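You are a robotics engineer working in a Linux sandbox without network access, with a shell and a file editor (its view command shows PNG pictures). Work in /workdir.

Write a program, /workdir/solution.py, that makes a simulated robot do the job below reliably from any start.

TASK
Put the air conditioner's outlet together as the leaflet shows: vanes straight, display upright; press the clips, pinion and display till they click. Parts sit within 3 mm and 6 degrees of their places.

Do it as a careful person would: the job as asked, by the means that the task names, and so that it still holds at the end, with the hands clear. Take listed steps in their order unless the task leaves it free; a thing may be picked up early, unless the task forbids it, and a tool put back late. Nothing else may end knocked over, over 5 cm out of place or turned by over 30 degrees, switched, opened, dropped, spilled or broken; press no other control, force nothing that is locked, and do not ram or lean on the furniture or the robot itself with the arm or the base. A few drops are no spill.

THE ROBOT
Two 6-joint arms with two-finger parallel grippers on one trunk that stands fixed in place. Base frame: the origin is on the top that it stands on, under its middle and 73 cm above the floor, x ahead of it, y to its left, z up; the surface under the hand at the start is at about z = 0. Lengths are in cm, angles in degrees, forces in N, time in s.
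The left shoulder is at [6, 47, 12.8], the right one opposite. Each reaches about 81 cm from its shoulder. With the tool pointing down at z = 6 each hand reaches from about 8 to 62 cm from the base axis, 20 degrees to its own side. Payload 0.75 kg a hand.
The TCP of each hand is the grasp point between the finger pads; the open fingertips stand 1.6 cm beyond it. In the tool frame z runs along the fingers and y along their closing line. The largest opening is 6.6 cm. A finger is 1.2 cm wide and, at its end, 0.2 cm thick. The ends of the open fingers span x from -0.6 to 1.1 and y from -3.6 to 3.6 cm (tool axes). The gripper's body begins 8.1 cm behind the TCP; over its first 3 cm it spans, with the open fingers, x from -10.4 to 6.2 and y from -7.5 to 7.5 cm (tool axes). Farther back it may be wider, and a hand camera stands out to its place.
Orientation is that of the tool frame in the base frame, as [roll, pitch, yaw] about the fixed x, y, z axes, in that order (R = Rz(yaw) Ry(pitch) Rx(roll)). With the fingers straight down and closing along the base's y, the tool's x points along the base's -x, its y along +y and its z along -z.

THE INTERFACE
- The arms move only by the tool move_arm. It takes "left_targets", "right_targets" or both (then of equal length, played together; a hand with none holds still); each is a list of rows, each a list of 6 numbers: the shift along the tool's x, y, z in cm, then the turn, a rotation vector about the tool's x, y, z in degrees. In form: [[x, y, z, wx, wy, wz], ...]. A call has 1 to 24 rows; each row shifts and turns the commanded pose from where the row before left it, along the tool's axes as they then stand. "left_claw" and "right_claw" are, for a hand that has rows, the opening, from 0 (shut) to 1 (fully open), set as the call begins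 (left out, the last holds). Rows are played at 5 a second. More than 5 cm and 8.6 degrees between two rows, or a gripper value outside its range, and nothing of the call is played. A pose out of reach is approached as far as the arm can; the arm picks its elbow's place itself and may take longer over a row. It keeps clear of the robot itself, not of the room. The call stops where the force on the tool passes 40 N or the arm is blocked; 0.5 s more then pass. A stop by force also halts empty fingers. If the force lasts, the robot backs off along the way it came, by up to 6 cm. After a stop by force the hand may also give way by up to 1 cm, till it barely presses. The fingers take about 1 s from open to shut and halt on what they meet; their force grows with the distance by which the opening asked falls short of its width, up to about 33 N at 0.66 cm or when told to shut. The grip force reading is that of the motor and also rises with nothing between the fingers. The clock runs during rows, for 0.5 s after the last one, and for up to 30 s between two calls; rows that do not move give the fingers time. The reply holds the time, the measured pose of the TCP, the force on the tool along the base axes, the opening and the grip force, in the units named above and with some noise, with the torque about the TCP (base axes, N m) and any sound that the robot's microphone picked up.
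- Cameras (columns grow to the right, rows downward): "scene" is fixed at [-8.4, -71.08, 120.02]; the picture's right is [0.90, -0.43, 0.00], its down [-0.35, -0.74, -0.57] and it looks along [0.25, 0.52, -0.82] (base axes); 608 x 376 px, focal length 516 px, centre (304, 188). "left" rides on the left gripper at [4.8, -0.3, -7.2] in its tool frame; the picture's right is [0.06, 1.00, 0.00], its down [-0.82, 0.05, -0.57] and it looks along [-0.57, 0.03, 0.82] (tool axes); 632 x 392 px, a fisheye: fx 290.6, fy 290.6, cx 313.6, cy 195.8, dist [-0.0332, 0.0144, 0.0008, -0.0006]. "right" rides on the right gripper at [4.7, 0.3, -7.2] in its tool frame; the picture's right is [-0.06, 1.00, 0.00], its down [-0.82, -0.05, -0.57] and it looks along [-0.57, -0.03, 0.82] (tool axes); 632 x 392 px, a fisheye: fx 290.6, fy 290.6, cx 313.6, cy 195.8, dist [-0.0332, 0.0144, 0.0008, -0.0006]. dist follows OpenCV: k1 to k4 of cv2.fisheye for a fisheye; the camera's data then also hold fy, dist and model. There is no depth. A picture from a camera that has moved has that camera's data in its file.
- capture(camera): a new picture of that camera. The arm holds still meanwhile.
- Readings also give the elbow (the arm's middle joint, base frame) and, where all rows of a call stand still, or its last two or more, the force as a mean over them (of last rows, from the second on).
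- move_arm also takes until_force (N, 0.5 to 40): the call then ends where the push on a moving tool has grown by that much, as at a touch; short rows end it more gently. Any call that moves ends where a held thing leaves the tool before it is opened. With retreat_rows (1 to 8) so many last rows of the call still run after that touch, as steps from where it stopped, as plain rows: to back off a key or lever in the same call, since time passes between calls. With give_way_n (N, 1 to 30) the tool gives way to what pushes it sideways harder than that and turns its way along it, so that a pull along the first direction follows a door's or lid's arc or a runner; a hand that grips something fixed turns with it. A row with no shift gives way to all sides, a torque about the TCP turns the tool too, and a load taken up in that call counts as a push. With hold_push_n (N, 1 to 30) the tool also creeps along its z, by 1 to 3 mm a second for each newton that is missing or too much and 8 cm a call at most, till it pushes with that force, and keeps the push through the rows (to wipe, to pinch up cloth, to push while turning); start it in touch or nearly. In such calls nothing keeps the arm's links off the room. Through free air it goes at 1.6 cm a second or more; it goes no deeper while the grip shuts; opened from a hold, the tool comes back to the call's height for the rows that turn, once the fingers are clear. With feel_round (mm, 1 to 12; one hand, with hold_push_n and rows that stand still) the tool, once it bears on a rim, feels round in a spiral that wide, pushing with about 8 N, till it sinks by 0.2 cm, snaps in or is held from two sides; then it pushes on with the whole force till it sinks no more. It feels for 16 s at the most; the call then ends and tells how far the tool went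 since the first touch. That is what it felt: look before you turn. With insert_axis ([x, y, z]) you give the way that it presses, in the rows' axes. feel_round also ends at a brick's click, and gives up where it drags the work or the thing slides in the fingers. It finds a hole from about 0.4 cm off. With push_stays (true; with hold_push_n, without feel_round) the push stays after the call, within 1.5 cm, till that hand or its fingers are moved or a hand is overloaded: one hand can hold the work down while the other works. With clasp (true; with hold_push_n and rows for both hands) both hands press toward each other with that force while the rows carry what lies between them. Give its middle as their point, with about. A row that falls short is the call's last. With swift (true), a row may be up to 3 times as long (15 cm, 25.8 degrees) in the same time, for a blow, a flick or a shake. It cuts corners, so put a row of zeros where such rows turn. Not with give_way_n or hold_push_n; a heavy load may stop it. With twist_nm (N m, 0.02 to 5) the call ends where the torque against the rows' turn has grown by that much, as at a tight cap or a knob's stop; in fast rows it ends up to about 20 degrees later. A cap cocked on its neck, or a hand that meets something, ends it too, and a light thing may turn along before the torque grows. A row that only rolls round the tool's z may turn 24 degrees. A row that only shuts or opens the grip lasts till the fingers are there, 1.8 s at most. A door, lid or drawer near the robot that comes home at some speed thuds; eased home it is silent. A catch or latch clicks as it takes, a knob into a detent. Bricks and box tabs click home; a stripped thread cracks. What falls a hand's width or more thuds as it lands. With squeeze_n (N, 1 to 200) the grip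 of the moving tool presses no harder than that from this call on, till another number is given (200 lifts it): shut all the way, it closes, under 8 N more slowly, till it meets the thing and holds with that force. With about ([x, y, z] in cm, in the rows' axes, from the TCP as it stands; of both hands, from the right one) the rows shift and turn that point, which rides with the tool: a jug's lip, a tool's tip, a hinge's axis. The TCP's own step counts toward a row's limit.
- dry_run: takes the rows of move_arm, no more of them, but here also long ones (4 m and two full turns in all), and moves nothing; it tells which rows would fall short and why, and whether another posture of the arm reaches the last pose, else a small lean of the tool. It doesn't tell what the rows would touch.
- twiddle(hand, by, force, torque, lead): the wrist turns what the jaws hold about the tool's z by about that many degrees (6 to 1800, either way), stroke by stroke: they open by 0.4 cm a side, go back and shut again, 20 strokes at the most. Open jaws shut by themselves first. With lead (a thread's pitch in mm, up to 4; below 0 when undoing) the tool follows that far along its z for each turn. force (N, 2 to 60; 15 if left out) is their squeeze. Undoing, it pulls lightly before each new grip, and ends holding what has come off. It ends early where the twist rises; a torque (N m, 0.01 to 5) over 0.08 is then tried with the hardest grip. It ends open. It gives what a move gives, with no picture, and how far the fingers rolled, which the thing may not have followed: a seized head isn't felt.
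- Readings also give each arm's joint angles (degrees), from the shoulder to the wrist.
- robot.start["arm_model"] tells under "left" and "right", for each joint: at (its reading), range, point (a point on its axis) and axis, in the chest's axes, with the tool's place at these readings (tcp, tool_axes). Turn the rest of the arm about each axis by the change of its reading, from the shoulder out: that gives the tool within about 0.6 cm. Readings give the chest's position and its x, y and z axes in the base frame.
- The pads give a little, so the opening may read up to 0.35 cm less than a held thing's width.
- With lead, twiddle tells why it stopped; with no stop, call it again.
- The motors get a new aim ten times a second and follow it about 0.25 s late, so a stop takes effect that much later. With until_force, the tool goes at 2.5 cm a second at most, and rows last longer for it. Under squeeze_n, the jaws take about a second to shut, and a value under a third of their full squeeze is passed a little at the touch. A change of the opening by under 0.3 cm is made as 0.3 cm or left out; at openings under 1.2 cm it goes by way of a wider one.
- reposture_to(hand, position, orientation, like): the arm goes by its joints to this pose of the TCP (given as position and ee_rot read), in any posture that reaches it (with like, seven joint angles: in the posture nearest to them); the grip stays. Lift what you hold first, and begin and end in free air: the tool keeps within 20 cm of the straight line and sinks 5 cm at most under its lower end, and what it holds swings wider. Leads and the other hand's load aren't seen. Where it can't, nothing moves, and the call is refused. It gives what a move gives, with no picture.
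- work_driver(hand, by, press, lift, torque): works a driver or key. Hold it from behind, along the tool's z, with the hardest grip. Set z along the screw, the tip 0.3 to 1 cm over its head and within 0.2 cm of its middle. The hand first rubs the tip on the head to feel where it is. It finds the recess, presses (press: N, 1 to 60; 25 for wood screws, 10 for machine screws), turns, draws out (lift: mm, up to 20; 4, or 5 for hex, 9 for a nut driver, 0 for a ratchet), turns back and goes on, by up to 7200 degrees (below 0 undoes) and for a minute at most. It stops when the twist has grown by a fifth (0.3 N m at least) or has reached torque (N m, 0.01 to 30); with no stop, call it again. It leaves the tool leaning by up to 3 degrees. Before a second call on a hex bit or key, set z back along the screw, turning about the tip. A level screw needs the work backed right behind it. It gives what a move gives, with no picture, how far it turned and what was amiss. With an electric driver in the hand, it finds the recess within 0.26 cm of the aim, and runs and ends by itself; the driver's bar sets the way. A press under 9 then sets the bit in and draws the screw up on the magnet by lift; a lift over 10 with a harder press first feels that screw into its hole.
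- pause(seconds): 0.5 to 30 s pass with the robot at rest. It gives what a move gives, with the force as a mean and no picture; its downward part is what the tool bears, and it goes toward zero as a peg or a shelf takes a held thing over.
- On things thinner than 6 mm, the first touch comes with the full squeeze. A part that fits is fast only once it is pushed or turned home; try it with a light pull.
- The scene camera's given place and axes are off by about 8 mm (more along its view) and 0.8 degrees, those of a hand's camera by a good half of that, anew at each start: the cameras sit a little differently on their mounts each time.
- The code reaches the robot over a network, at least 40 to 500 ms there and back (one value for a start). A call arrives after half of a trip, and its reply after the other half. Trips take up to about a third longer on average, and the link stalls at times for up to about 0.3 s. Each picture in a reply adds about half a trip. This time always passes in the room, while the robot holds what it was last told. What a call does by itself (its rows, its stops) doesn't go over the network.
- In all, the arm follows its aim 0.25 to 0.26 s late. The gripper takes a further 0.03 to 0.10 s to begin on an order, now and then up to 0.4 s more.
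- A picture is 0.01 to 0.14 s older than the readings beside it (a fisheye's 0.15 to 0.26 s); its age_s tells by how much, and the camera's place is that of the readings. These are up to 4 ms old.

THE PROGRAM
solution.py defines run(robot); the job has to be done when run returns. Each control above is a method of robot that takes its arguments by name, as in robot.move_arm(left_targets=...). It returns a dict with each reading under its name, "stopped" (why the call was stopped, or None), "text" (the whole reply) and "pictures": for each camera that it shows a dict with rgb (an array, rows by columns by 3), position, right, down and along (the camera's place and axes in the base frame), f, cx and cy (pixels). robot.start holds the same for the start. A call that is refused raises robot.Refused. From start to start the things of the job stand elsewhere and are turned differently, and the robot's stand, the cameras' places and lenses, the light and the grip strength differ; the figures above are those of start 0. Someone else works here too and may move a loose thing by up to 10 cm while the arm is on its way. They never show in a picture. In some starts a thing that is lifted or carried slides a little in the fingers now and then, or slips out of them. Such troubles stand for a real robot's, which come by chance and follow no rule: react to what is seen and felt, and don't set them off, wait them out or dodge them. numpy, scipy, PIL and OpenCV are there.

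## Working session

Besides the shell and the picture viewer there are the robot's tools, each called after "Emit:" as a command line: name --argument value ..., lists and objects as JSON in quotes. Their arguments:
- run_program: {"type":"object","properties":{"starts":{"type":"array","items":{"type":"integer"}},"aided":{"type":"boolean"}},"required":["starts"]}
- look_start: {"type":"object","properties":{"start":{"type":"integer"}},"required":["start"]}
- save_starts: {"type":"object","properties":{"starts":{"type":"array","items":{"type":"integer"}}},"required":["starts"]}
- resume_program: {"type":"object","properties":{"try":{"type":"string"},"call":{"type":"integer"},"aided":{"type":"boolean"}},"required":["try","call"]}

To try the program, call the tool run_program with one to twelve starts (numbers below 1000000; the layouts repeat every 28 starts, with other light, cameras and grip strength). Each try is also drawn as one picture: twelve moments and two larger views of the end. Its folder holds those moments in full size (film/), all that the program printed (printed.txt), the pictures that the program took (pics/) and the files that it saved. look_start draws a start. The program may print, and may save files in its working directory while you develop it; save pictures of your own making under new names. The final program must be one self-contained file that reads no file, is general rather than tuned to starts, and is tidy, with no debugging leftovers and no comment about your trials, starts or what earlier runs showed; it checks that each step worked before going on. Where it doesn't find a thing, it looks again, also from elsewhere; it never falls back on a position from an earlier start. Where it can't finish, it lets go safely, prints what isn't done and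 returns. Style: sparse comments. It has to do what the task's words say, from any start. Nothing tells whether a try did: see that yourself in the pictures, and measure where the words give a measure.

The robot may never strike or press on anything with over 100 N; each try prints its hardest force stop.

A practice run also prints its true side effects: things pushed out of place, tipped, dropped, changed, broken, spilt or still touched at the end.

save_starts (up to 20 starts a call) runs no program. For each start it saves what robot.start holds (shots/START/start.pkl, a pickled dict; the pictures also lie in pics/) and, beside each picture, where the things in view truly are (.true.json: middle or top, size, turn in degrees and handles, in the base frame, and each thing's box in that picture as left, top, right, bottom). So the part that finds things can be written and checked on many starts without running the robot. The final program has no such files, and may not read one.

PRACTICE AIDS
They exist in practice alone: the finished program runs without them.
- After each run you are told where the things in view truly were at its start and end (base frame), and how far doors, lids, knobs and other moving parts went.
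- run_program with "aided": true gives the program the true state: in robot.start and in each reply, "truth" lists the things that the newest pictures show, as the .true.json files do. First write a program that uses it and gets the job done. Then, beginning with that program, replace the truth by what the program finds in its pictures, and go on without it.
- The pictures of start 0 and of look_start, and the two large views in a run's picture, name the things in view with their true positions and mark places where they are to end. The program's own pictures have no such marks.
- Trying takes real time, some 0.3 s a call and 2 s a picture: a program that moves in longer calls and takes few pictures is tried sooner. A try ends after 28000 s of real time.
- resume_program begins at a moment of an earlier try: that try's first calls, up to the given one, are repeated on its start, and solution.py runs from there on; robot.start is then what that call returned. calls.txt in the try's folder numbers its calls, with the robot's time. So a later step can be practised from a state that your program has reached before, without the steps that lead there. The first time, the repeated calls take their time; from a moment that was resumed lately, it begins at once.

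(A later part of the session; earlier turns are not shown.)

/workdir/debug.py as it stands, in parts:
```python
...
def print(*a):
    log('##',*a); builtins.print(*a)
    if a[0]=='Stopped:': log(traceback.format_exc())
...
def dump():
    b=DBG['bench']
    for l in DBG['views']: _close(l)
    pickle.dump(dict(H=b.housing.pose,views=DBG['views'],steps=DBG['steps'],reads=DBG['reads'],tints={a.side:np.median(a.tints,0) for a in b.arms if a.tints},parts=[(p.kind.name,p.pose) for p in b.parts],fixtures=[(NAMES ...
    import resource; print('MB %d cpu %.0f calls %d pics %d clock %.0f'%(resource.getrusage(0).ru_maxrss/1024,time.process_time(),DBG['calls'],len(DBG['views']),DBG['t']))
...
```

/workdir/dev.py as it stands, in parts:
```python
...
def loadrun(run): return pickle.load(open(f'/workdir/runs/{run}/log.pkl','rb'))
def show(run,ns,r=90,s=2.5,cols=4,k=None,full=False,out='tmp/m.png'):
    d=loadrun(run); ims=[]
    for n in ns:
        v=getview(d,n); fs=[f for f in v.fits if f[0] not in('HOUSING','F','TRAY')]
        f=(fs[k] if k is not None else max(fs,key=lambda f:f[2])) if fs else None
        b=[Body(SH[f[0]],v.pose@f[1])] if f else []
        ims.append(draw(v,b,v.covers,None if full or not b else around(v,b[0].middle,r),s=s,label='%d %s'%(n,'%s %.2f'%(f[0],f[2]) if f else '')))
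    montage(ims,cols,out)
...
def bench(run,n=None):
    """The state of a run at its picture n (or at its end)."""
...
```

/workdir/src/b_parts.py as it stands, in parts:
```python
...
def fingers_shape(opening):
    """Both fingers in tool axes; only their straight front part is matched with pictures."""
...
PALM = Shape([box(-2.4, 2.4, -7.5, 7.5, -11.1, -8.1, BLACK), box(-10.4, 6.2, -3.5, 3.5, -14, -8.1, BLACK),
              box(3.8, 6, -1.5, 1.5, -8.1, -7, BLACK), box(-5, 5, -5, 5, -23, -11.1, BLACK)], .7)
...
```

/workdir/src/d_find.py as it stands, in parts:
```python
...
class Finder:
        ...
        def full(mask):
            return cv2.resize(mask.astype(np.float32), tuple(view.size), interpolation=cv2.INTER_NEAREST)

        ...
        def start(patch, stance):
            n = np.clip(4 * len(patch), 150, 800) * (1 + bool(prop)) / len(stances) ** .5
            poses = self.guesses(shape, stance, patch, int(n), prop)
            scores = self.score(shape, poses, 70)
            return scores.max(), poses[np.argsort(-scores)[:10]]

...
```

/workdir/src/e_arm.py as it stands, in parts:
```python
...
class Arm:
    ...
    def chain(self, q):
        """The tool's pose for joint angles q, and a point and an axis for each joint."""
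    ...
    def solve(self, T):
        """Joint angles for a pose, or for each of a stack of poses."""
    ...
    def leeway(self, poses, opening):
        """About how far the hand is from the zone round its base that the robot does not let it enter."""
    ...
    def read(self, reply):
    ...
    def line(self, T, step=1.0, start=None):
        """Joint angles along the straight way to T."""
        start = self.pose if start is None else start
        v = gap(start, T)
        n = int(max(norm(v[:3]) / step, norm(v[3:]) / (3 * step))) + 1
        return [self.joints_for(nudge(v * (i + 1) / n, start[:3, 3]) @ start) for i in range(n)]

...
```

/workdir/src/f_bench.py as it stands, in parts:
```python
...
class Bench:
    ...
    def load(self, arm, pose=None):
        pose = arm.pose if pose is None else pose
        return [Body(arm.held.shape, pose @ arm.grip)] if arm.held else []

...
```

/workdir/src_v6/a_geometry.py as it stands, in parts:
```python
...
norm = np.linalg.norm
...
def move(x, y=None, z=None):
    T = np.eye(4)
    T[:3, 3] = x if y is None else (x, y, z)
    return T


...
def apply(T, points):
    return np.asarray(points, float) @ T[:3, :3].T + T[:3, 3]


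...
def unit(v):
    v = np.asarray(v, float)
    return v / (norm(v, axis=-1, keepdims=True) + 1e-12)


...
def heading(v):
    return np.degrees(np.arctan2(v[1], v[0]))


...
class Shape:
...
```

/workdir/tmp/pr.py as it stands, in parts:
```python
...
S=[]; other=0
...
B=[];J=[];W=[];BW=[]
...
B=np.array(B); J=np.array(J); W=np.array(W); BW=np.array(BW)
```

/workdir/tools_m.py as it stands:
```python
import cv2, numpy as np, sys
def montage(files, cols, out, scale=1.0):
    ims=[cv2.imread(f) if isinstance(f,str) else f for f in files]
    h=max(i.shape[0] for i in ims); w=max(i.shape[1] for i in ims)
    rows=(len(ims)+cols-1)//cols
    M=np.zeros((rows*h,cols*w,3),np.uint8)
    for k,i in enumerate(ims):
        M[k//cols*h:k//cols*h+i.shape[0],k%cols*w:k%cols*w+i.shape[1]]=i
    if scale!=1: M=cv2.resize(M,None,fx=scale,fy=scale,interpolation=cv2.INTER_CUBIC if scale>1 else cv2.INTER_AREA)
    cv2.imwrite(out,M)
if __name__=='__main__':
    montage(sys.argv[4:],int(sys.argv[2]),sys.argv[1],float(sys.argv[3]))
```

```bash
cd /workdir && grep -v "  cmd\|steer\|fingers [0-9]\|> rise" runs/030_start79/log.txt | awk '/PLAN vane 6/{f=1} f' | head -150; cat runs/030_start79/printed.txt | head -40
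```

```text
PLAN vane 6 t1068 c676 left from [19.7 37.8  3.6] lean (0, 0) w 0.24 -> [28.8 -3.6  0.8] lean (0, 0) slop 0 up 0 SEAT
     not allowed left [19.  37.5  7.8]
     not allowed left [19.  37.5  7.8]
     not allowed left [19.  37.5  7.8]
     not allowed left [19.  37.5  7.8]
     not allowed left [19.  37.5  7.8]
     not allowed left [19.  37.5  7.8]
     not allowed left [19.  37.5  7.8]
     not allowed left [19.  37.5  7.8]
     not allowed left [19.  37.5  7.8]
     not allowed left [19.  37.5  7.8]
     not allowed left [19.  37.5  7.8]
     not allowed left [19.  37.5  7.8]
     not allowed left [19.  37.5  7.8]
     not allowed left [19.  37.5  7.8]
     not allowed left [19.  37.5  7.8]
     not allowed left [19.  37.5  7.8]
     not allowed left [19.  37.5  7.8]
     not allowed left [19.  37.5  7.8]
     not allowed left [19.  37.5  7.8]
     not allowed left [19.  37.5  7.8]
     not allowed left [19.  37.5  7.8]
[101 l c680 H 0.84 d[-0.19  0.09 -0.24]]
     tray 0.83 [-0.02 -0.02 -0.02 -0.04 -0.02  0.05]
     check VANE 0.52 sup 0.68 shown 1.00 [ 0.01  0.    0.   -0.2   0.08  0.04] [19.72 37.73  3.6 ]
     check VANE 0.52 sup 0.68 shown 1.00 [-0.14 -0.09 -0.   -0.15  0.17  2.19] [19.72 37.74  3.59]
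     check VANE 0.21 sup 0.32 shown 1.00 [-0.34 -0.16 -0.   -0.84 -0.54  1.33] [19.38 37.59  3.59]
     check VANE 0.10 sup 0.17 shown 0.86 [-0.24  0.03  0.   -0.01 -0.02  6.66] [13.45 40.35  2.74]
     not allowed left [19.  37.5  5. ]
## the left arm would meet the robot
PLAN vane 6 t1084 c681 left from [19.7 37.7  3.6] lean (0, 0) w 0.24 -> [28.8 -3.6  0.8] lean (0, 0) slop 0 up 0 SEAT
[102 l c686 H 0.76 d[-0.11  0.25 -0.17]]
     tray 0.82 [-0.06  0.06 -0.   -0.08 -0.42  0.15]
     check VANE 0.56 sup 0.72 shown 1.00 [-0.   -0.    0.02  0.23  0.24 -0.24] [19.62 37.78  3.57]
     not allowed left [18.3 37.4  5. ]
## the left arm would meet the robot
PLAN vane 6 t1100 c687 left from [19.6 37.8  3.6] lean (20, 0) w 0.24 -> [28.8 -3.6  0.8] lean (20, 0) slop 0 up 0 SEAT
[103 l c692 H 0.89 d[-0.42 -0.15 -0.17]]
     tray 0.85 [ 0.02 -0.09 -0.02  0.02  0.23 -0.24]
     check VANE 0.49 sup 0.76 shown 1.00 [ 0.01  0.01 -0.   -0.05 -0.07  0.35] [19.68 37.73  3.58]
     check VANE 0.19 sup 0.38 shown 1.00 [-0.22 -0.08 -0.03 -0.76 -0.46 -0.09] [19.59 37.67  3.53]
     check VANE 0.13 sup 0.18 shown 0.58 [-0.01 -0.09 -0.01 -0.07  0.03 -0.71] [14.05 39.16  2.73]
     not allowed left [18.6 37.4  5. ]
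## the left arm would meet the robot
PLAN vane 6 t1122 c693 left from [19.7 37.7  3.6] lean (-20, 0) w 0.24 -> [28.8 -3.6  0.8] lean (-20, 0) slop 0 up 0 SEAT
[104 l c698 H 0.85 d[-0.03  0.52 -0.09]]
     tray 0.51 [0. 0. 0. 0. 0. 0.]
   > find_tray
[105 l c702 H 0.84 d[ 0.2  -0.15  0.29]]
PLAN vane 6 t1147 c702 left from [19.5 39.4  3.6] lean (-20, 0) w 0.24 -> [29.5 34.1  0.8] lean (-20, 0) slop 0 up 0 peg
     not allowed left [19.5 39.   7.6]
     not allowed left [19.5 39.   7.6]
     not allowed left [19.5 39.   7.6]
     not allowed left [19.5 39.   7.6]
     not allowed left [19.5 39.   7.6]
     not allowed left [19.5 39.   7.6]
     not allowed left [19.5 39.   7.6]
     not allowed left [19.5 39.   7.6]
     not allowed left [19.5 39.   7.6]
     not allowed left [19.5 39.   7.6]
     not allowed left [19.5 39.   7.6]
     not allowed left [19.5 39.   7.6]
     not allowed left [19.5 39.   7.6]
     not allowed left [19.5 39.   7.6]
     not allowed left [19.5 39.   7.6]
     not allowed left [19.5 39.   7.6]
     not allowed left [19.5 39.   7.6]
     not allowed left [19.5 39.   7.6]
[106 l c705 H 0.85 d[-0.12 -0.17 -0.39]]
     tray 0.68 [-0.    0.01  0.02 -0.09  0.03 -0.12]
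     check VANE 0.61 sup 0.73 shown 1.00 [-0.25  0.24  0.01 -0.01 -0.1  15.84] [19.32 39.7   3.61]
PLAN vane 6 t1162 c705 left from [19.3 39.7  3.6] lean (0, 0) w 0.24 -> [28.8 -3.6  0.8] lean (0, 0) slop 0 up 0 SEAT
     not allowed left [19.9 38.5  7.8]
     not allowed left [19.9 38.5  7.8]
     not allowed left [19.9 38.5  7.8]
     not allowed left [19.9 38.5  7.8]
     not allowed left [19.9 38.5  7.8]
     not allowed left [19.9 38.5  7.8]
     not allowed left [19.9 38.5  7.8]
     not allowed left [19.9 38.5  7.8]
     not allowed left [19.9 38.5  7.8]
     not allowed left [19.9 38.5  7.8]
     not allowed left [19.9 38.5  7.8]
     not allowed left [19.9 38.5  7.8]
     not allowed left [19.9 38.5  7.8]
     not allowed left [19.9 38.5  7.8]
     not allowed left [19.9 38.5  7.8]
     not allowed left [19.9 38.5  7.8]
     not allowed left [19.9 38.5  7.8]
     not allowed left [19.9 38.5  7.8]
     not allowed left [19.9 38.5  7.8]
     not allowed left [19.9 38.5  7.8]
[107 l c708 H 0.88 d[-0.16  0.04 -0.02]]
     tray 0.85 [-0.03 -0.01 -0.01  0.01  0.19  0.08]
     check VANE 0.70 sup 0.79 shown 1.00 [-0.    0.   -0.01 -0.03 -0.13  0.15] [19.3  39.68  3.61]
     not allowed left [18.7 39.2  5. ]
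## the left arm would meet the robot
PLAN vane 6 t1173 c709 left from [19.3 39.7  3.6] lean (0, 0) w 0.24 -> [28.8 -3.6  0.8] lean (0, 0) slop 0 up 0 SEAT
[108 l c714 H 0.83 d[0.05 0.03 0.03]]
     tray 0.16 [ 0.  0. -0.  0.  0.  0.]
     check VANE 0.17 sup 0.23 shown 1.00 [-0.1   1.14 -0.   -0.08 -0.54  6.43] [19.33 40.82  3.61]
     check VANE 0.19 sup 0.21 shown 0.99 [ 0.09 -0.09 -0.02  0.24  0.23  9.65] [17.43 40.01  3.57]
     check VANE 0.20 sup 0.21 shown 0.90 [-0.03 -0.2  -0.    0.24  0.05  8.26] [16.91 39.91  2.74]
     check VANE 0.20 sup 0.22 shown 0.90 [-0.04 -0.2   0.    0.2   0.01  7.31] [16.93 39.92  2.74]
   > inspect
[109 l c718 H 0.85 d[ 0.23 -0.13  0.33]]
     check VANE 0.12 sup 0.24 shown 1.00 [-0.21  1.07  0.    0.12 -0.24 12.06] [19.31 40.77  3.61]
     check VANE 0.63 sup 0.79 shown 1.00 [-0.07  0.11 -0.01  0.36  0.04 -3.53] [19.04 41.05  3.58]
     check VANE 0.23 sup 0.36 shown 1.00 [-0.26 -0.36 -0.01  0.73  1.53  2.54] [18.76 40.7   3.57]
     check VANE 0.64 sup 0.76 shown 0.96 [-0.16  0.08  0.01  0.44  0.27 -3.81] [19.27 41.23  2.75]
     check VANE 0.26 sup 0.37 shown 0.93 [-0.2  -0.39 -0.02  0.3   0.65  4.51] [19.05 40.86  2.73]
     check VANE 0.13 sup 0.18 shown 0.99 [-0.25  0.37  0.01 -0.09  0.12  9.59] [14.03 41.45  2.75]
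PLAN vane 6 t1194 c718 left from [19.3 41.2  2.8] lean (-10, 0) w 0.24 -> [28.8 -3.6  0.8] lean (-10, 0) slop 0 up 0 SEAT
   REPLY left None ["left hand out of reach, approached as far as the arm can: row 21 (row 21: the arm would meet the robot's body; short by 0.4 cm and 8.0 degrees)"]
   REPLY left None ["left hand out of reach, approached as far as the arm can: row 1 (row 1: the arm would meet the robot's body; short by 0.2 cm and 4.0 degrees)"]
[110 l c722 H 0.85 d[ 0.06  0.12 -0.17]]
     check VANE 0.63 sup 0.71 shown 0.97 [-0.25 -0.22  0.03 -0.06 -0.13 -0.57] [19.03 41.01  2.78]
     not allowed left [18.4 39.5  4.1]
## the left arm would meet the robot
PLAN vane 6 t1210 c723 left from [19.  41.   2.8] lean (0, 0) w 0.24 -> [28.8 -3.6  0.8] lean (0, 0) slop 0 up 0 SEAT
[111 l c728]
     check VANE 0.21 sup 0.28 shown 0.95 [-0.09  0.16  0.01  0.25  0.67  2.12] [18.94 41.17  2.79]
     check VANE 0.14 sup 0.18 shown 0.89 [ 0.09  0.05  0.01  0.05 -0.03 -0.98] [18.1  41.83  3.6 ]
     check VANE 0.13 sup 0.15 shown 0.85 [-0.34 -0.35 -0.04  0.17 -0.18  0.35] [17.54 41.72  2.7 ]
   > inspect
     not allowed left [19.4 41.1 12.4]
     not allowed left [19.4 41.1 12.4]
[112 l c731 H 0.87 d[-0.21 -0.05 -0.09]]
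     check VANE 0.63 sup 0.75 shown 0.97 [ 0.3   0.59  0.03  0.46  0.12 -3.29] [19.3  41.62  2.81]
PLAN vane 6 t1232 c731 left from [19.3 41.6  2.8] lean (1, 1) w 0.24 -> [28.8 -3.6  0.8] lean (0, 0) slop 0 up 0 SEAT
     not allowed left [21.1 39.9  7.5]
     not allowed left [21.1 39.9  7.5]
     not allowed left [21.1 39.9  7.5]
     not allowed left [21.1 39.9  7.5]
     not allowed left [21.1 39.9  7.5]
     not allowed left [21.1 39.9  7.5]
     not allowed left [21.1 39.9  7.5]
     not allowed left [21.1 39.9  7.5]
     not allowed left [21.1 39.9  7.5]
     not allowed left [21.1 39.9  7.5]
     not allowed left [21.1 39.9  7.5]
     not allowed left [21.1 39.9  7.5]
     not allowed left [21.1 39.9  7.5]
     not allowed left [21.1 39.9  7.5]
     not allowed left [21.1 39.9  7.5]
     not allowed left [21.1 39.9  7.5]
     not allowed left [21.1 39.9  7.5]
     not allowed left [21.1 39.9  7.5]
     not allowed left [21.1 39.9  7.5]
     not allowed left [21.1 39.9  7.5]
the left arm would meet the robot
the left arm would meet the robot
the left arm would meet the robot
the left arm would meet the robot
the left arm would meet the robot
the left arm would meet the robot
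the left arm would meet the robot
the left arm would meet the robot
the left arm would meet the robot
the left arm would meet the robot
the left arm would meet the robot
the left arm would meet the robot
the left arm would meet the robot
Stopped: the vane 6 could not be put in
Not done: vane 5, vane 6, left link bar, right link bar, flap, left clip, right clip, motor, pinion, display
MB 218 cpu 221 calls 843 pics 130 clock 1498
```

```bash
cd /workdir && export OMP_NUM_THREADS=1 OPENBLAS_NUM_THREADS=1 && awk '/PLAN vane 6 t1100/{f=1} /PLAN vane 6 t1162/{f=0} f' runs/030_start79/log.txt | grep -v "not allowed" | head -60; sed -n '690,712p' runs/030_start79/calls.txt; cat > tmp/a.py <<'E'
exec(open('dev.py').read())
show('030_start79',[101,102,103,104,105,107,108,110],full=True,s=.78,cols=4)
d=loadrun('030_start79')
for n in range(100,113):
    l=d['views'][n]; T=l['tool']; print(n,l['side'],T[:3,3],T[:3,2],T[:3,1],l['width'])
E
python3 tmp/a.py
```

```text
PLAN vane 6 t1100 c687 left from [19.6 37.8  3.6] lean (20, 0) w 0.24 -> [28.8 -3.6  0.8] lean (20, 0) slop 0 up 0 SEAT
     fingers 6.60 -> 6.55 f 0 moved [ 0.9 -0.5 -0.4]
[103 l c692 H 0.89 d[-0.42 -0.15 -0.17]]
     tray 0.85 [ 0.02 -0.09 -0.02  0.02  0.23 -0.24]
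     check VANE 0.49 sup 0.76 shown 1.00 [ 0.01  0.01 -0.   -0.05 -0.07  0.35] [19.68 37.73  3.58]
     check VANE 0.19 sup 0.38 shown 1.00 [-0.22 -0.08 -0.03 -0.76 -0.46 -0.09] [19.59 37.67  3.53]
     check VANE 0.13 sup 0.18 shown 0.58 [-0.01 -0.09 -0.01 -0.07  0.03 -0.71] [14.05 39.16  2.73]
     fingers 1.24 -> 1.27 f 0 moved [-1.1  0.7 -0.7]
## the left arm would meet the robot
PLAN vane 6 t1122 c693 left from [19.7 37.7  3.6] lean (-20, 0) w 0.24 -> [28.8 -3.6  0.8] lean (-20, 0) slop 0 up 0 SEAT
     fingers 6.60 -> 6.54 f 0 moved [ 0.7 -0.  -0.8]
[104 l c698 H 0.85 d[-0.03  0.52 -0.09]]
     tray 0.51 [0. 0. 0. 0. 0. 0.]
   > find_tray
[105 l c702 H 0.84 d[ 0.2  -0.15  0.29]]
PLAN vane 6 t1147 c702 left from [19.5 39.4  3.6] lean (-20, 0) w 0.24 -> [29.5 34.1  0.8] lean (-20, 0) slop 0 up 0 peg
[106 l c705 H 0.85 d[-0.12 -0.17 -0.39]]
     tray 0.68 [-0.    0.01  0.02 -0.09  0.03 -0.12]
     check VANE 0.61 sup 0.73 shown 1.00 [-0.25  0.24  0.01 -0.01 -0.1  15.84] [19.32 39.7   3.61]
690 951.1 s move_arm
691 951.2 s dry_run
692 952.3 s pause
693 952.4 s capture
694 954.3 s move_arm
695 955.5 s move_arm
696 956.7 s move_arm
697 957.9 s pause
698 958.0 s capture
699 959.4 s move_arm
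700 960.6 s move_arm
701 961.9 s move_arm
702 963.1 s move_arm
703 964.3 s move_arm
704 965.5 s move_arm
705 966.8 s move_arm
706 968.0 s move_arm
707 969.2 s move_arm
708 970.4 s move_arm
709 971.6 s move_arm
710 972.9 s move_arm
711 974.1 s move_arm
712 975.3 s move_arm
100 right [29.13 -7.21 10.16] [ 0.01  0.01 -1.  ] [-0.01  1.    0.01] 6.59
101 left [20.18 36.4   7.86] [ 0. -0. -1.] [-0.3   0.95 -0.  ] 6.59
102 left [18.62 36.7   7.75] [ 0.   -0.01 -1.  ] [ 0.29 -0.96  0.02] 6.46
103 left [19.4  36.57  7.66] [ 0.32  0.09 -0.94] [-0.28  0.96 -0.  ] 6.55
104 left [19.25 36.18  7.48] [ 0.33  0.1  -0.94] [ 0.29 -0.96 -0.  ] 6.54
105 left [23.36 34.39 20.75] [-0.  0. -1.] [0.59 0.81 0.  ] 6.55
106 left [21.35 37.88  7.66] [-0.31 -0.11 -0.94] [-0.34  0.94  0.  ] 6.55
107 left [21.11 37.63  9.27] [-0. -0. -1.] [-0.59  0.81  0.  ] 6.55
108 left [19.88 37.72  7.91] [ 0.02 -0.   -1.  ] [ 0.58 -0.81  0.01] 6.54
109 left [19.78 39.71 13.22] [ 0.01 -0.   -1.  ] [-0.19  0.98 -0.  ] 6.59
110 left [20.6  38.94  8.57] [ 0.05  0.12 -0.99] [0.99 0.12 0.07] 6.59
111 left [20.83 39.12  7.62] [ 0.  0. -1.] [-0.91  0.41 -0.  ] 6.52
112 left [19.33 41.08 12.48] [ 0. -0. -1.] [-0.28  0.96 -0.  ] 6.55
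```

View /workdir/tmp/m.png

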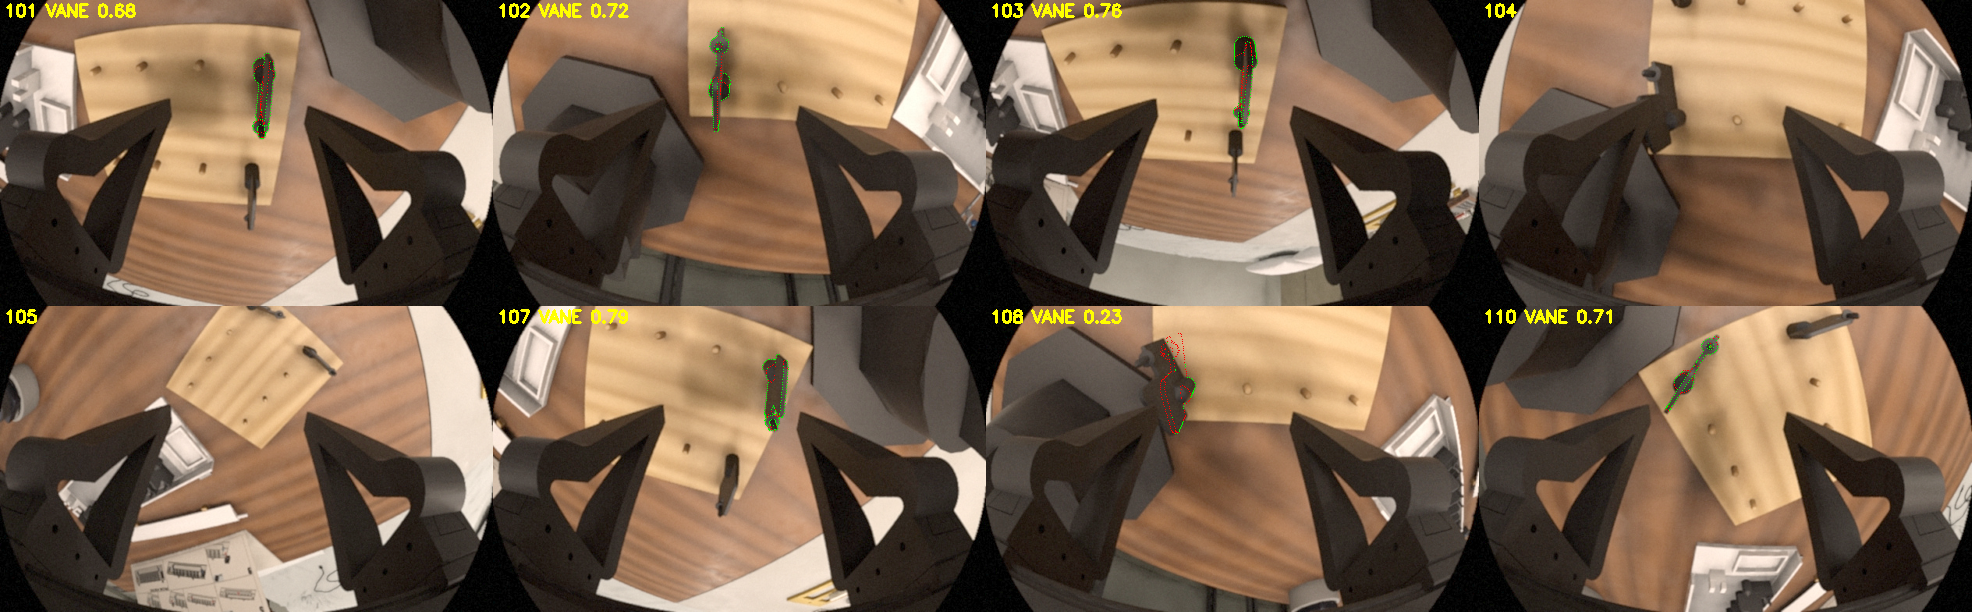

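```bash
cd /workdir && export OMP_NUM_THREADS=1 OPENBLAS_NUM_THREADS=1 && cat > tmp/a.py <<'E'
exec(open('dev.py').read())
b,d=bench('030_start79',101)
arm=b.left
R={r[6]:r for r in d['reads']}
for n in range(101,113):
    l=d['views'][n]; T=l['tool']; r=[r for r in d['reads'] if r[6]<=l['call'] and r[0]=='left'][-1]; q=r[1]; N=arm.chain(q)[0]
    print(n,q.round(0),'true',T[:3,3],'nom',N[:3,3],N[:3,2],'leeway true %.2f nom %.2f'%(arm.leeway(T,l['width']),arm.leeway(N,l['width'])), 'off',(arm.solve(T)-q).round(1))
print(arm.limits, arm.shoulder, arm.upper, arm.fore, arm.hand, arm.crook)
E
python3 tmp/a.py; ls tmp/*.py tmp/*.pkl; grep -l "dry_run" tmp/*.py; ls runs | cut -c1-3 | uniq -c | tr '\n' ' '
```

```text
101 [ 36. -28. 147.  -1.  64.  52.] true [20.18 36.4   7.86] nom [19.6  37.52  7.81] [-0.03  0.04 -1.  ] leeway true 3.19 nom 2.39 off [ 0.9  0.2 -0.3  1.  -2.8  1.9]
102 [  38.  -32.  149.   -0.   65. -127.] true [18.62 36.7   7.75] nom [18.08 37.77  7.73] [-0.02  0.03 -1.  ] leeway true 1.87 nom 1.02 off [ 0.7  0.5 -0.3  1.  -2.7  1.7]
103 [ 60. -35. 154. -24.  62.  87.] true [19.4  36.57  7.66] nom [19.45 37.91  7.74] [ 0.32  0.15 -0.94] leeway true 1.12 nom 0.91 off [ 0.9  0.3 -0.3  1.  -2.8  1.9]
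104 [ 62. -34. 154. -24.  61. -90.] true [19.25 36.18  7.48] nom [19.34 37.41  7.59] [ 0.33  0.15 -0.93] leeway true 1.11 nom 0.90 off [ 0.5  0.4 -0.3  1.2 -2.7  1.5]
105 [ 35. -27. 120.  -1.  90.  -2.] true [23.36 34.39 20.75] nom [22.82 35.55 20.72] [-0.03  0.05 -1.  ] leeway true 15.28 nom 14.22 off [ 0.7  0.2 -0.2  1.1 -2.9  1.8]
106 [ 17. -15. 140.  11.  75.  30.] true [21.35 37.88  7.66] nom [20.49 38.69  7.85] [-0.36 -0.09 -0.93] leeway true 3.55 nom 2.66 off [ 0.8  0.1 -0.2  1.  -2.8  1.9]
107 [ 31. -29. 144.  -1.  68.  66.] true [21.11 37.63  9.27] nom [20.44 38.71  9.22] [-0.04  0.04 -1.  ] leeway true 3.31 nom 2.41 off [ 0.9  0.2 -0.3  1.  -2.8  1.9]
108 [  33.  -31.  149.   -1.   64. -112.] true [19.88 37.72  7.91] nom [19.27 38.75  7.88] [-0.01  0.03 -1.  ] leeway true 1.81 nom 0.94 off [ 0.7  0.4 -0.3  1.  -2.6  1.7]
109 [ 27. -38. 142.  -1.  79.  37.] true [19.78 39.71 13.22] nom [19.06 40.74 13.17] [-0.03  0.04 -1.  ] leeway true 4.27 nom 3.61 off [ 0.9  0.2 -0.3  1.  -2.8  1.9]
110 [ 37. -30. 147.  -9.  68. -43.] true [20.6  38.94  8.57] nom [20.1  40.08  8.63] [ 0.03  0.17 -0.98] leeway true 2.44 nom 1.41 off [ 0.6  0.3 -0.3  1.2 -2.7  1.6]
111 [ 27. -30. 148.  -1.  64.  92.] true [20.83 39.12  7.62] nom [20.1  40.13  7.58] [-0.04  0.04 -1.  ] leeway true 1.59 nom 0.55 off [ 1.   0.2 -0.3  0.9 -2.8  2. ]
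112 [ 23. -40. 144.  -1.  79.  38.] true [19.33 41.08 12.48] nom [18.54 42.04 12.42] [-0.04  0.03 -1.  ] leeway true 3.00 nom 2.34 off [ 0.9  0.2 -0.3  1.  -2.8  1.9]
[[-175.  175.]
 [-104.   70.]
 [   2.  178.]
 [-175.  175.]
 [-105.  126.]
 [-175.  175.]] [ 6.01 46.98 12.82] 30.584731484843868 30.00587609119254 19.972428495303216 11.221004998920126
tmp/a.py
tmp/cache.py
tmp/cal.py
tmp/cal2.py
tmp/cal3.py
tmp/clk.py
tmp/cmp_sup.py
tmp/col.py
tmp/d1.pkl
tmp/d2.pkl
tmp/det.py
tmp/det2.py
tmp/e1.py
tmp/e2.py
tmp/e3.py
tmp/e4.py
tmp/e5.py
tmp/e6.py
tmp/e7.py
tmp/e8.py
tmp/ev.py
tmp/eval.py
tmp/fe.py
tmp/fit_f.py
tmp/fit_h.py
tmp/fit_h2.py
tmp/fit_p.py
tmp/fit_r.py
tmp/fit_v.py
tmp/fl.py
tmp/fric.py
tmp/h.pkl
tmp/h2.pkl
tmp/hops.py
tmp/jumps.py
tmp/lay.py
tmp/mem.py
tmp/mv.py
tmp/pf.py
tmp/pin.py
tmp/pk.py
tmp/plan_test.py
tmp/plot2.py
tmp/plotj.py
tmp/pr.py
tmp/probe.py
tmp/q.py
tmp/rt.py
tmp/s.py
tmp/stats.py
tmp/sup_src.pkl
tmp/sup_src_v6.pkl
tmp/t.py
tmp/t1.py
tmp/t2.py
tmp/t3.py
tmp/t4.py
tmp/t5.py
tmp/t6.py
tmp/tri.py
tmp/v.pkl
tmp/vc.py
tmp/zb.py
tmp/probe.py
      1 002       1 004       1 005       1 006       2 007       1 008       1 009       2 010       1 011       1 012       1 013       1 014       1 015       8 016       3 017       1 018       3 019       2 020       3 021       8 022       4 023       2 024       1 025      10 026       1 027      10 028       8 029      10 030 
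```

```bash
cd /workdir && cat tmp/probe.py; cat tmp/zb.py | head -40; ls runs/018* runs/020* | head -40; for r in runs/0{26,28,29,30}*; do echo $r $(grep -c "not allowed" $r/log.txt 2>/dev/null) $(grep -c "would meet the robot$" $r/printed.txt); done | awk '$2>0'
```

```text
import pickle
def run(robot):
    b=Bench(robot); rng=np.random.default_rng(int(abs(robot.start['left_position'][0]*1000))); out=[]
    for a in b.arms: a.play(b.swing(a,a.pose,b.rest(a)))
    while len(out)<600:
        if len(out)%200==0:
            for a in b.arms: a.set_fingers((4,2,0)[len(out)//200])
        arm=b.arms[len(out)%2]
        bearing=-np.sign(arm.shoulder[1])*rng.uniform(-30,100); d=apply(turn(Z,bearing),X)
        R=facing(bearing+rng.uniform(-170,170),rng.uniform(-60,60))@turn(X,rng.normal(0,4))
        z=rng.uniform(1.5,9) if rng.random()<.5 else rng.uniform(1.5,4)
        poses=[move(arm.shoulder*(1,1,0)+r*d+z*Z)@R for r in np.arange(30,5,-1.5)]
        qs=np.array([arm.solve(T) for T in poses]); ok=arm.in_range(qs)
        if not ok[:8].all(): continue
        qs=qs[:len(qs) if ok.all() else ok.argmin()]
        way=b.swing(arm,arm.pose,poses[0]); way=way[:-1][::-(1+len(way)//6)][::-1]
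        Ts=[arm.chain(q)[0] for q in [arm.q,*way,*qs]]
        rows=[[float(v) for v in (*D[:3,3],*rotvec(D))] for D in (inv(A)@B for A,B in zip(Ts,Ts[1:]))]
        try: r=robot.dry_run(**{arm.side+'_targets':rows[:24]})
        except robot.Refused as e: continue
        out.append((arm.width,arm.side,len(way),qs,Ts[1+len(way):],r['text']))
        pass
    pickle.dump(out,open('probe.pkl','wb'))
exec(open('/workdir/dev.py').read())
ims=[]
for s in (13,21,27,1):
  H,V=load_views(f'016_start{s}')
  for P in ([6.42,-19,0],[-6.42,-19,0],[0,20.2,0]):
    p=apply(H,P); n=apply(H,np.array(P)*[1,abs(P[0])<1,0])-H[:3,3]
    ok=[v for v in V if v.inside(v.project(p),30) and cast(v.eye,unit(p-v.eye)[None],v.covers)[1][0]<0]
    v=max(ok,key=lambda v:unit(v.eye-p)@unit(n)/norm(v.eye-p))
    ims.append(draw(v,[Body(HOUSING,H)],box_=around(v,p,38),s=6,label='%d %.0f'%(s,angle(v.eye-p,Z)),g=.8))
montage(ims,4,'tmp/m.png',1)
runs/018_start0:
calls.txt
film
film.png
log.pkl
pics
printed.txt
solution.py

runs/020_start0:
calls.txt
film
film.png
log.pkl
log.txt
pics
printed.txt
solution.py

runs/020_start21:
calls.txt
film
film.png
log.pkl
log.txt
pics
printed.txt
solution.py
runs/026_start44 44 0
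runs/026_start58 31 1
runs/028_start62 1 1
runs/028_start64 1 1
runs/028_start74 3 0
runs/028_start76 1 1
runs/028_start88 2 2
runs/030_start107 17 2
runs/030_start79 95 13
```

```bash
cd /workdir && export OMP_NUM_THREADS=1 OPENBLAS_NUM_THREADS=1 && find . -name probe.pkl; cat > tmp/a.py <<'E'
exec(open('dev.py').read())
import glob,re
for f in glob.glob('runs/*/probe.pkl'):
    o=pickle.load(open(f,'rb')); print(f,len(o))
    for x in o[:6]: print(x[0],x[1],x[2],len(x[3]),x[5][:700]); print()
E
python3 tmp/a.py | head -70; cat tmp/pr.py | head -50
```

```text
./runs/024_start7/probe.pkl
./runs/025_start7/probe.pkl
./runs/024_start0/probe.pkl
runs/024_start7/probe.pkl 500
exec(open('/workdir/dev.py').read())
import re
from scipy.optimize import least_squares
S=[]; other=0
for run in ('024_start0','024_start7','025_start7'):
    b=Bench(Fake(int(run.split('start')[1])))
    for x in pickle.load(open(f'runs/{run}/probe.pkl','rb')):
        w,side,n,qs,Ts,text=x if len(x)==6 else (6.6,*x)
        arm=getattr(b,side); m=re.search(r'\(row (\d+): ([^;]*); short by ([\d.]+) cm',text); Ts=Ts[:24-n]
        k=len(Ts) if not m else int(m[1])-1-n
        if k<1 or (m and 'body' not in m[2]): other+=1; continue
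        S.append(dict(w=w,side=side,arm=arm,qs=qs,Ts=np.array(Ts),k=k,short=float(m[3]) if m else None))
B=[];J=[];W=[];BW=[]
for s in S:
    if s['short'] is None or s['short']>2.1: continue
    T=s['Ts'][s['k']].copy(); a=s['arm']; T[:3,3]-=a.shoulder*(1,1,0); be=heading(T[:3,3]); T=move(s['short']-.3,0,0)@turn(Z,-be)@T; B.append(T); BW.append(turn(Z,be)@T); J.append((be*-np.sign(a.shoulder[1]),*s['qs'][s['k']])); W.append(s['w'])
B=np.array(B); J=np.array(J); W=np.array(W); BW=np.array(BW)Traceback (most recent call last):
  File "/workdir/tmp/a.py", line 5, in <module>
    for x in o[:6]: print(x[0],x[1],x[2],len(x[3]),x[5][:700]); print()
                                                   ~^^^
IndexError: tuple index out of range
```

```bash
cd /workdir && export OMP_NUM_THREADS=1 OPENBLAS_NUM_THREADS=1 && cat > tmp/a.py <<'E'
exec(open('tmp/pr.py').read())
print(len(S),other,len(B))
o=pickle.load(open('runs/025_start7/probe.pkl','rb'))
for x in o[:3]: print(x[5][:900]); print()
a=S[0]['arm']
L=np.array([a.leeway(move(a.shoulder*(1,1,0))@T,w) for T,w in zip(B,W)])
print('resid',L.mean(),L.std(),np.percentile(L,[1,5,25,50,75,95,99]))
for name,v in (('bearing',J[:,0]),('w',W),('z',B[:,2,3]),('leanx',B[:,0,2]),('leany',B[:,1,2]),('yaw',np.degrees(np.arctan2(B[:,1,1],B[:,0,1]))),('q2',J[:,3])):
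    i=np.argsort(v); print(name,' '.join('%.1f:%.2f(%.2f)'%(v[k].mean(),L[k].mean(),L[k].std()) for k in np.array_split(i,12)))
E
python3 tmp/a.py
```

```text
1590 10 1512
left hand would fall short: row 16, 17, 18 (row 16: the arm would meet the robot's body; short by 0.6 cm and 0.0 degrees; no clear posture reaches the last pose from here)

right hand would fall short: row 18, 19, 20, 21 (row 18: the arm would meet the robot's body; short by 0.7 cm and 0.0 degrees; no clear posture reaches the last pose from here)

left hand would fall short: row 15, 16 (row 15: the arm would meet the robot's body; short by 1.3 cm and 0.0 degrees; no clear posture reaches the last pose from here; it does with the tool turned by [-10.0, 11.0, 0.0] degrees about the base axes)

resid 0.003891160828235823 0.8590058198693696 [-2.38 -1.45 -0.44  0.    0.49  1.38  2.4 ]
bearing -23.3:0.30(0.73) -10.3:0.15(0.86) 1.3:-0.07(0.76) 12.8:-0.02(0.94) 23.1:0.04(0.96) 33.9:0.16(0.76) 45.3:0.06(0.83) 55.8:-0.07(0.84) 65.9:-0.35(0.78) 74.9:-0.28(0.86) 84.8:-0.03(0.88) 95.4:0.15(0.88)
w 0.0:0.15(0.97) 1.0:0.19(0.85) 2.1:0.18(0.77) 4.0:0.20(0.71) 5.5:-0.02(0.73) 6.6:0.06(0.84) 6.6:-0.08(0.85) 6.6:-0.19(0.98) 6.6:-0.06(0.94) 6.6:-0.07(0.88) 6.6:-0.19(0.84) 6.6:-0.14(0.76)
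z 1.7:-0.00(0.82) 2.1:-0.06(0.87) 2.4:0.20(0.87) 2.7:0.04(0.77) 3.1:0.19(0.84) 3.4:0.07(0.67) 3.8:0.08(0.60) 4.6:0.14(0.61) 6.0:0.16(0.55) 7.3:0.14(0.57) 8.7:0.22(0.80) 10.7:-1.14(1.20)
leanx -0.7:-0.03(0.83) -0.4:-0.27(0.76) -0.3:0.01(0.76) -0.2:0.07(0.75) -0.1:0.05(0.88) -0.0:-0.05(0.84) 0.0:-0.04(0.89) 0.1:-0.03(0.82) 0.1:0.06(0.87) 0.2:0.03(0.83) 0.3:0.35(1.03) 0.5:-0.10(0.88)
leany -0.7:0.13(0.96) -0.5:-0.12(0.95) -0.3:-0.07(0.83) -0.2:-0.03(0.82) -0.1:0.01(0.73) -0.0:-0.04(0.77) 0.1:0.17(0.90) 0.1:0.04(0.90) 0.3:-0.13(0.68) 0.4:-0.09(0.86) 0.5:0.04(0.77) 0.7:0.15(1.02)
yaw -166.4:-0.13(0.93) -137.7:-0.12(0.76) -102.3:0.49(1.02) -46.1:0.09(0.70) -19.3:0.09(0.90) 2.0:-0.10(0.99) 27.3:-0.00(0.72) 52.4:-0.11(0.76) 85.4:-0.10(0.73) 116.9:-0.10(0.72) 145.4:0.00(0.78) 169.2:0.03(1.01)
q2 138.0:0.22(0.68) 143.4:-0.17(0.80) 146.5:0.02(1.03) 149.0:0.06(1.07) 150.8:0.05(0.87) 152.5:0.03(1.06) 154.0:0.02(0.88) 155.5:0.17(0.79) 156.9:0.13(0.77) 158.7:0.00(0.62) 160.4:0.04(0.68) 162.8:-0.52(0.65)
```

```bash
cd /workdir && export OMP_NUM_THREADS=1 OPENBLAS_NUM_THREADS=1 && cat > tmp/a.py <<'E'
exec(open('tmp/pr.py').read())
import collections
print(sorted(collections.Counter(s['short'] for s in S if s['short']).items()))
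E
python3 tmp/a.py; python3 - <<'E'
import pickle
s=pickle.load(open('/workdir/shots/23/start.pkl','rb')); print(s.keys()); print(s['arm_model']); print(s['text'][:3000])
E
```

```text
[(0.3, 10), (0.4, 109), (0.5, 101), (0.6, 116), (0.7, 97), (0.8, 93), (0.9, 115), (1.0, 78), (1.1, 97), (1.2, 104), (1.3, 108), (1.4, 90), (1.5, 90), (1.6, 105), (1.7, 108), (1.8, 72), (1.9, 19)]
dict_keys(['stopped', 'text', 'clock', 'left_position', 'left_ee_rot', 'left_ft_force', 'left_moment', 'left_gripper_width', 'left_gripper_force', 'left_joint angles', 'left_elbow', 'right_position', 'right_ee_rot', 'right_ft_force', 'right_moment', 'right_gripper_width', 'right_gripper_force', 'right_joint angles', 'right_elbow', 'chest position', 'chest axes', 'pictures', 'arm_model'])
{'left': {'at': [40.73, 7.48, 0.0, 81.55, -0.02, 91.88, 40.45], 'range': [[-175.0, 175.0], [-104.0, 70.0], [0.0, 0.0], [2.0, 178.0], [-175.0, 175.0], [-105.0, 126.0], [-175.0, 175.0]], 'point': [[6.0, 47.0, -4.8], [6.0, 47.0, 0.0], [6.0, 47.0, 0.0], [13.43, 40.6, 28.97], [28.59, 27.55, 29.31], [36.17, 21.03, 29.48], [36.04, 21.14, 19.01]], 'axis': [[0.0, 0.0, -1.0], [0.6525, 0.7578, 0.0], [0.0, 0.0, 0.0], [0.6525, 0.7578, 0.0], [-0.7577, 0.6524, -0.017], [0.6525, 0.7578, 0.0004], [0.0118, -0.0107, 0.9999]], 'slides': [False, False, False, False, False, False, False], 'tcp': [35.94, 21.24, 9.51], 'tool_axes': [[-0.9999, 0.0039, 0.011], [0.004, 0.9999, 0.0106], [-0.011, 0.0107, -0.9999]]}, 'right': {'at': [54.16, 28.31, 0.0, 50.57, 0.25, 102.04, 53.77], 'range': [[-175.0, 175.0], [-104.0, 70.0], [0.0, 0.0], [2.0, 178.0], [-175.0, 175.0], [-105.0, 126.0], [-175.0, 175.0]], 'point': [[6.0, -47.0, -4.8], [6.0, -47.0, 0.0], [6.0, -47.0, 0.0], [17.4, -31.22, 23.59], [28.89, -15.31, 27.45], [34.64, -7.36, 29.38], [34.5,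 -7.47, 18.9]], 'axis': [[0.0, 0.0, 1.0], [-0.8106, 0.5856, 0.0], [0.0, 0.0, 0.0], [-0.8106, 0.5856, 0.0], [0.5746, 0.7954, 0.1928], [-0.8111, 0.5849, 0.0043], [-0.0129, -0.0105, -0.9999]], 'slides': [False, False, False, False, False, False, False], 'tcp': [34.39, -7.57, 9.41], 'tool_axes': [[-0.9999, -0.0068, 0.0122], [-0.007, 0.9999, -0.0104], [-0.0121, -0.0105, -0.9999]]}}
clock: 0.0
left_position: [35.93, 21.22, 22.33]
left_ee_rot: [179.4, -0.6, 179.8]
left_ft_force: [-0.2, 0.7, -0.9]
left_moment: [0.0, -0.05, 0.0]
left_gripper_width: 6.6
left_gripper_force: 0.1
left_joint angles: [40.7, 7.5, 0.0, 81.5, 0.0, 91.9, 40.5]
left_elbow: [13.41, 40.6, 41.8]
right_position: [34.39, -7.57, 22.22]
right_ee_rot: [-179.4, -0.7, -179.6]
right_ft_force: [0.8, 1.0, 0.4]
right_moment: [-0.05, 0.03, -0.03]
right_gripper_width: 6.6
right_gripper_force: 0.1
right_joint angles: [54.2, 28.3, 0.0, 50.6, 0.3, 102.0, 53.8]
right_elbow: [17.41, -31.19, 36.39]
chest position: [0.01, -0.02, 12.82]
chest axes: [[1.0, -0.0002, 0.0], [0.0002, 1.0, 0.0], [0.0, 0.0, 1.0]]
```

```bash
cd /workdir && export OMP_NUM_THREADS=1 OPENBLAS_NUM_THREADS=1 && cat > tmp/a.py <<'E'
exec(open('tmp/pr.py').read())
side=[s['side'] for s in S if s['short'] is not None and s['short']<=2.1]
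pickle.dump((BW,W,J,side),open('tmp/bound.pkl','wb'))
# the hand's own points, in (radius, z) about the base axis, at the boundary
im=np.full((700,1500,3),255,np.uint8)
def px(r,z,o=0): return int(o+20*r),int(680-20*z)
for T,w in zip(BW,W):
    F=apply(T,fingers_shape(round(w,1)).points[::3]); P=apply(T,PALM.points)
    for pts,o in ((F,0),(P,500)):
        r=norm(pts[:,:2],axis=1)
        k=r<24
        for a,b in zip(r[k][::2],pts[k,2][::2]):
            u,v=px(a,b,o)
            if 0<=v<700: im[v,u]=0
    for y in (-1,1):
        p=apply(T,(0,y*w/2,0))
        if p[2]<4: cv2.circle(im,(int(1200+14*p[0]),int(350-14*p[1])),1,(0,0,200),-1)
for o in (0,500):
    for k in range(0,25,5): cv2.line(im,px(k,0,o),px(k,33,o),(200,200,255)); cv2.line(im,px(0,k,o),px(24,k,o),(200,200,255))
cv2.circle(im,(1200,350),14*12,(200,100,0))
cv2.imwrite('tmp/m.png',im)
E
python3 tmp/a.py
```

```text
(no output)
```

View /workdir/tmp/m.png

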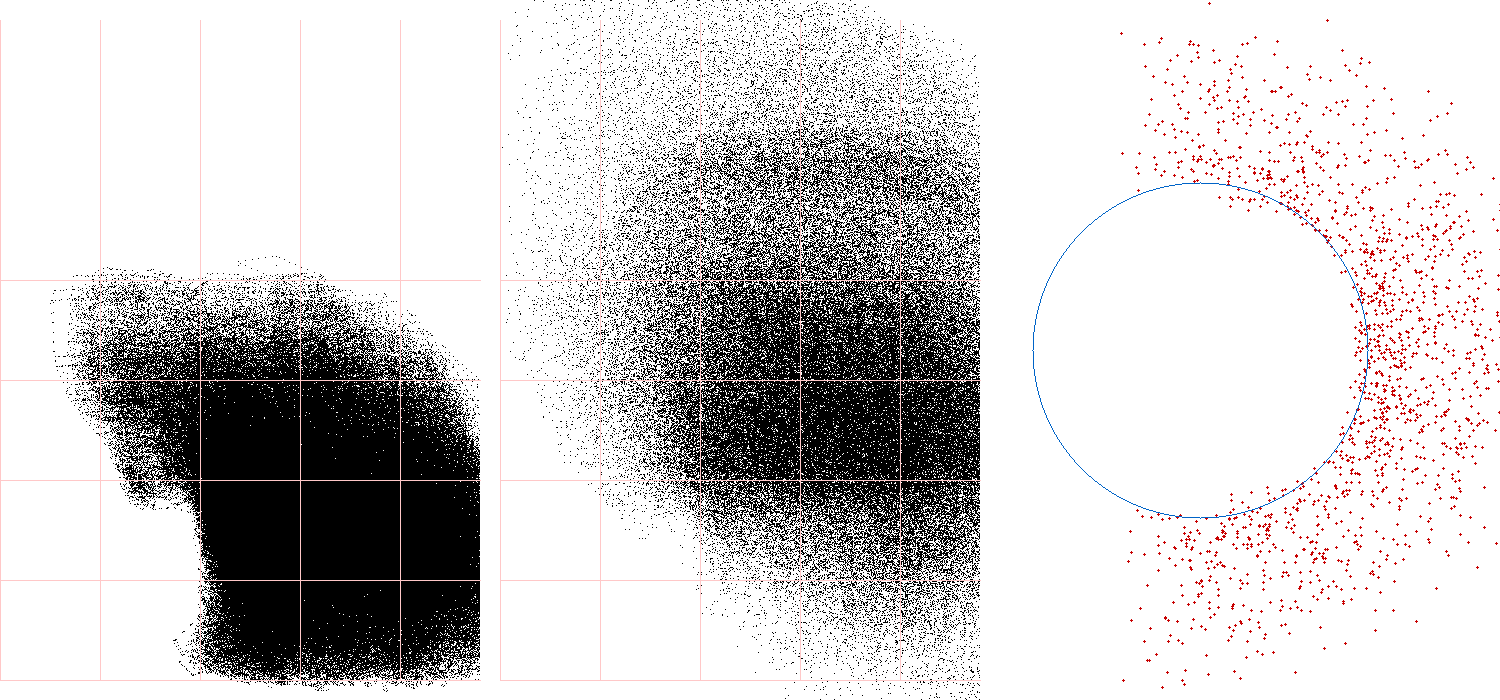

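```bash
cd /workdir && export OMP_NUM_THREADS=1 OPENBLAS_NUM_THREADS=1 && cat > tmp/a.py <<'E'
exec(open('dev.py').read())
from scipy.optimize import least_squares
BW,W,J,side=pickle.load(open('tmp/bound.pkl','rb'))
def cyl(p,R,H):
    a=norm(p[...,:2],axis=-1)-R; b=p[...,2]-H
    return np.where((a>0)&(b>0),np.hypot(a,b),np.maximum(a,b))
F0=Shape(fingers_shape(.02).solids,.5).points
Fp=F0[None]+W[:,None,None]/2*np.sign(F0)*Y
Fw=Fp@BW[:,:3,:3].transpose(0,2,1)+BW[:,None,:3,3]
for R,H in ((10,8.7),(9,8),(8,7),(10,8)):
    d=cyl(Fw,R,H); L=d.min(1); print(R,H,np.percentile(L,[1,5,25,50,75,95,99]))
d=cyl(Fw,9,8); L=d.min(1); k=d.argmin(1); near=Fp[np.arange(len(k)),k]; nw=Fw[np.arange(len(k)),k]
be=np.degrees(np.arctan2(nw[:,1],nw[:,0]))
def table(L,extra=()):
  for name,v in (('bearing',be),('w',W),('z',BW[:,2,3]),('nearz',nw[:,2]),('toolz',near[:,2]),('toolx',near[:,0]),('q2',J[:,3]),*extra):
    i=np.argsort(v); print(name,' '.join('%.1f:%.2f(%.2f)'%(v[k].mean(),np.median(L[k]),np.subtract(*np.percentile(L[k],[84,16]))/2) for k in np.array_split(i,14)))
table(L)
im=np.full((600,1500,3),255,np.uint8)
for b,l,z,n in zip(be,L,nw[:,2],near):
    if z<7.5: cv2.circle(im,(int(300+2.3*b),int(550-60*l)),1,(0,0,200) if n[2]>0 else (200,0,0),-1)
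# where the base's axis direction lies in the tool frame
for T,l,p,w in zip(BW,L,nw,W):
    u=T[:3,:3].T@unit(-p*(1,1,0)); cv2.circle(im,(int(1050+2.2*heading(u)),int(550-60*l)),1,(0,0,200) if w>5 else (200,0,0),-1)
for k in range(8): cv2.line(im,(0,550-60*k),(1500,550-60*k),(200,200,200))
cv2.imwrite('tmp/m.png',im)
E
python3 tmp/a.py
```

```text
10 8.7 [-0.31 -0.03  0.45  0.9   1.35  4.1   5.88]
9 8 [0.62 0.97 1.5  1.95 2.37 5.12 6.89]
8 7 [1.65 2.1  2.64 3.1  3.5  6.27 7.93]
10 8 [-0.23  0.11  0.62  1.06  1.48  4.17  5.89]
bearing -96.4:1.89(0.89) -76.0:1.24(0.60) -59.2:1.86(0.59) -41.4:2.22(0.41) -28.1:2.17(0.52) -16.5:1.98(0.36) -6.3:1.60(0.99) 3.6:1.51(1.00) 13.9:1.84(0.97) 25.0:2.14(0.95) 40.3:2.28(0.87) 55.5:1.95(0.56) 71.1:1.37(0.92) 95.2:2.04(1.06)
w 0.0:1.92(2.09) 0.5:1.93(1.86) 2.0:2.08(1.66) 3.2:2.14(1.51) 4.0:1.98(0.93) 6.1:1.93(0.68) 6.6:2.10(1.03) 6.6:2.11(0.65) 6.6:1.89(0.57) 6.6:1.91(0.54) 6.6:1.92(0.65) 6.6:1.78(0.53) 6.6:1.94(0.70) 6.6:1.89(0.56)
z 1.6:2.13(1.25) 2.0:2.24(1.24) 2.2:2.01(1.52) 2.5:2.18(1.16) 2.8:2.02(1.05) 3.2:2.08(1.04) 3.5:2.03(0.86) 3.8:1.95(0.48) 4.3:1.83(0.60) 5.5:1.90(0.42) 6.6:1.87(0.50) 7.8:1.89(0.48) 9.0:1.80(0.60) 10.9:1.62(0.64)
nearz 2.0:1.43(0.59) 4.3:2.13(1.32) 6.3:2.31(1.41) 7.0:2.21(1.22) 7.5:2.05(1.04) 7.8:2.06(0.63) 8.0:1.97(0.47) 8.2:1.89(0.70) 8.3:1.85(0.61) 8.4:1.80(0.80) 8.6:1.95(0.43) 8.8:1.88(0.53) 9.1:1.73(0.48) 10.0:2.24(1.42)
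toolz -8.0:3.98(1.61) -7.5:3.48(1.96) -6.1:2.19(1.16) -5.1:1.89(0.60) -4.9:2.03(0.58) -4.8:2.14(0.91) -4.6:1.75(0.52) -4.2:1.77(0.52) -3.1:1.89(0.39) -1.6:1.91(0.47) -0.1:1.83(0.45) 1.4:1.71(0.58) 1.6:1.52(0.64) 1.6:1.50(0.53)
toolx -2.8:1.92(0.53) -2.7:1.97(1.14) -2.5:3.06(1.99) -2.0:2.04(1.36) -1.2:1.92(0.88) -0.3:1.85(0.56) 0.3:1.85(0.59) 0.8:1.39(0.63) 0.9:1.75(0.56) 1.4:1.91(0.40) 2.1:1.97(1.29) 2.4:2.88(1.39) 2.6:1.98(0.53) 2.7:1.98(0.46)
q2 137.5:1.84(0.59) 142.6:1.84(0.55) 145.5:1.88(0.52) 147.9:1.99(0.68) 149.7:1.97(0.59) 151.1:1.86(0.66) 152.6:1.96(1.17) 153.9:1.95(1.11) 155.1:1.82(0.51) 156.4:1.91(1.09) 157.8:1.97(1.19) 159.3:1.97(1.47) 160.8:2.26(1.42) 163.1:2.24(1.26)
```

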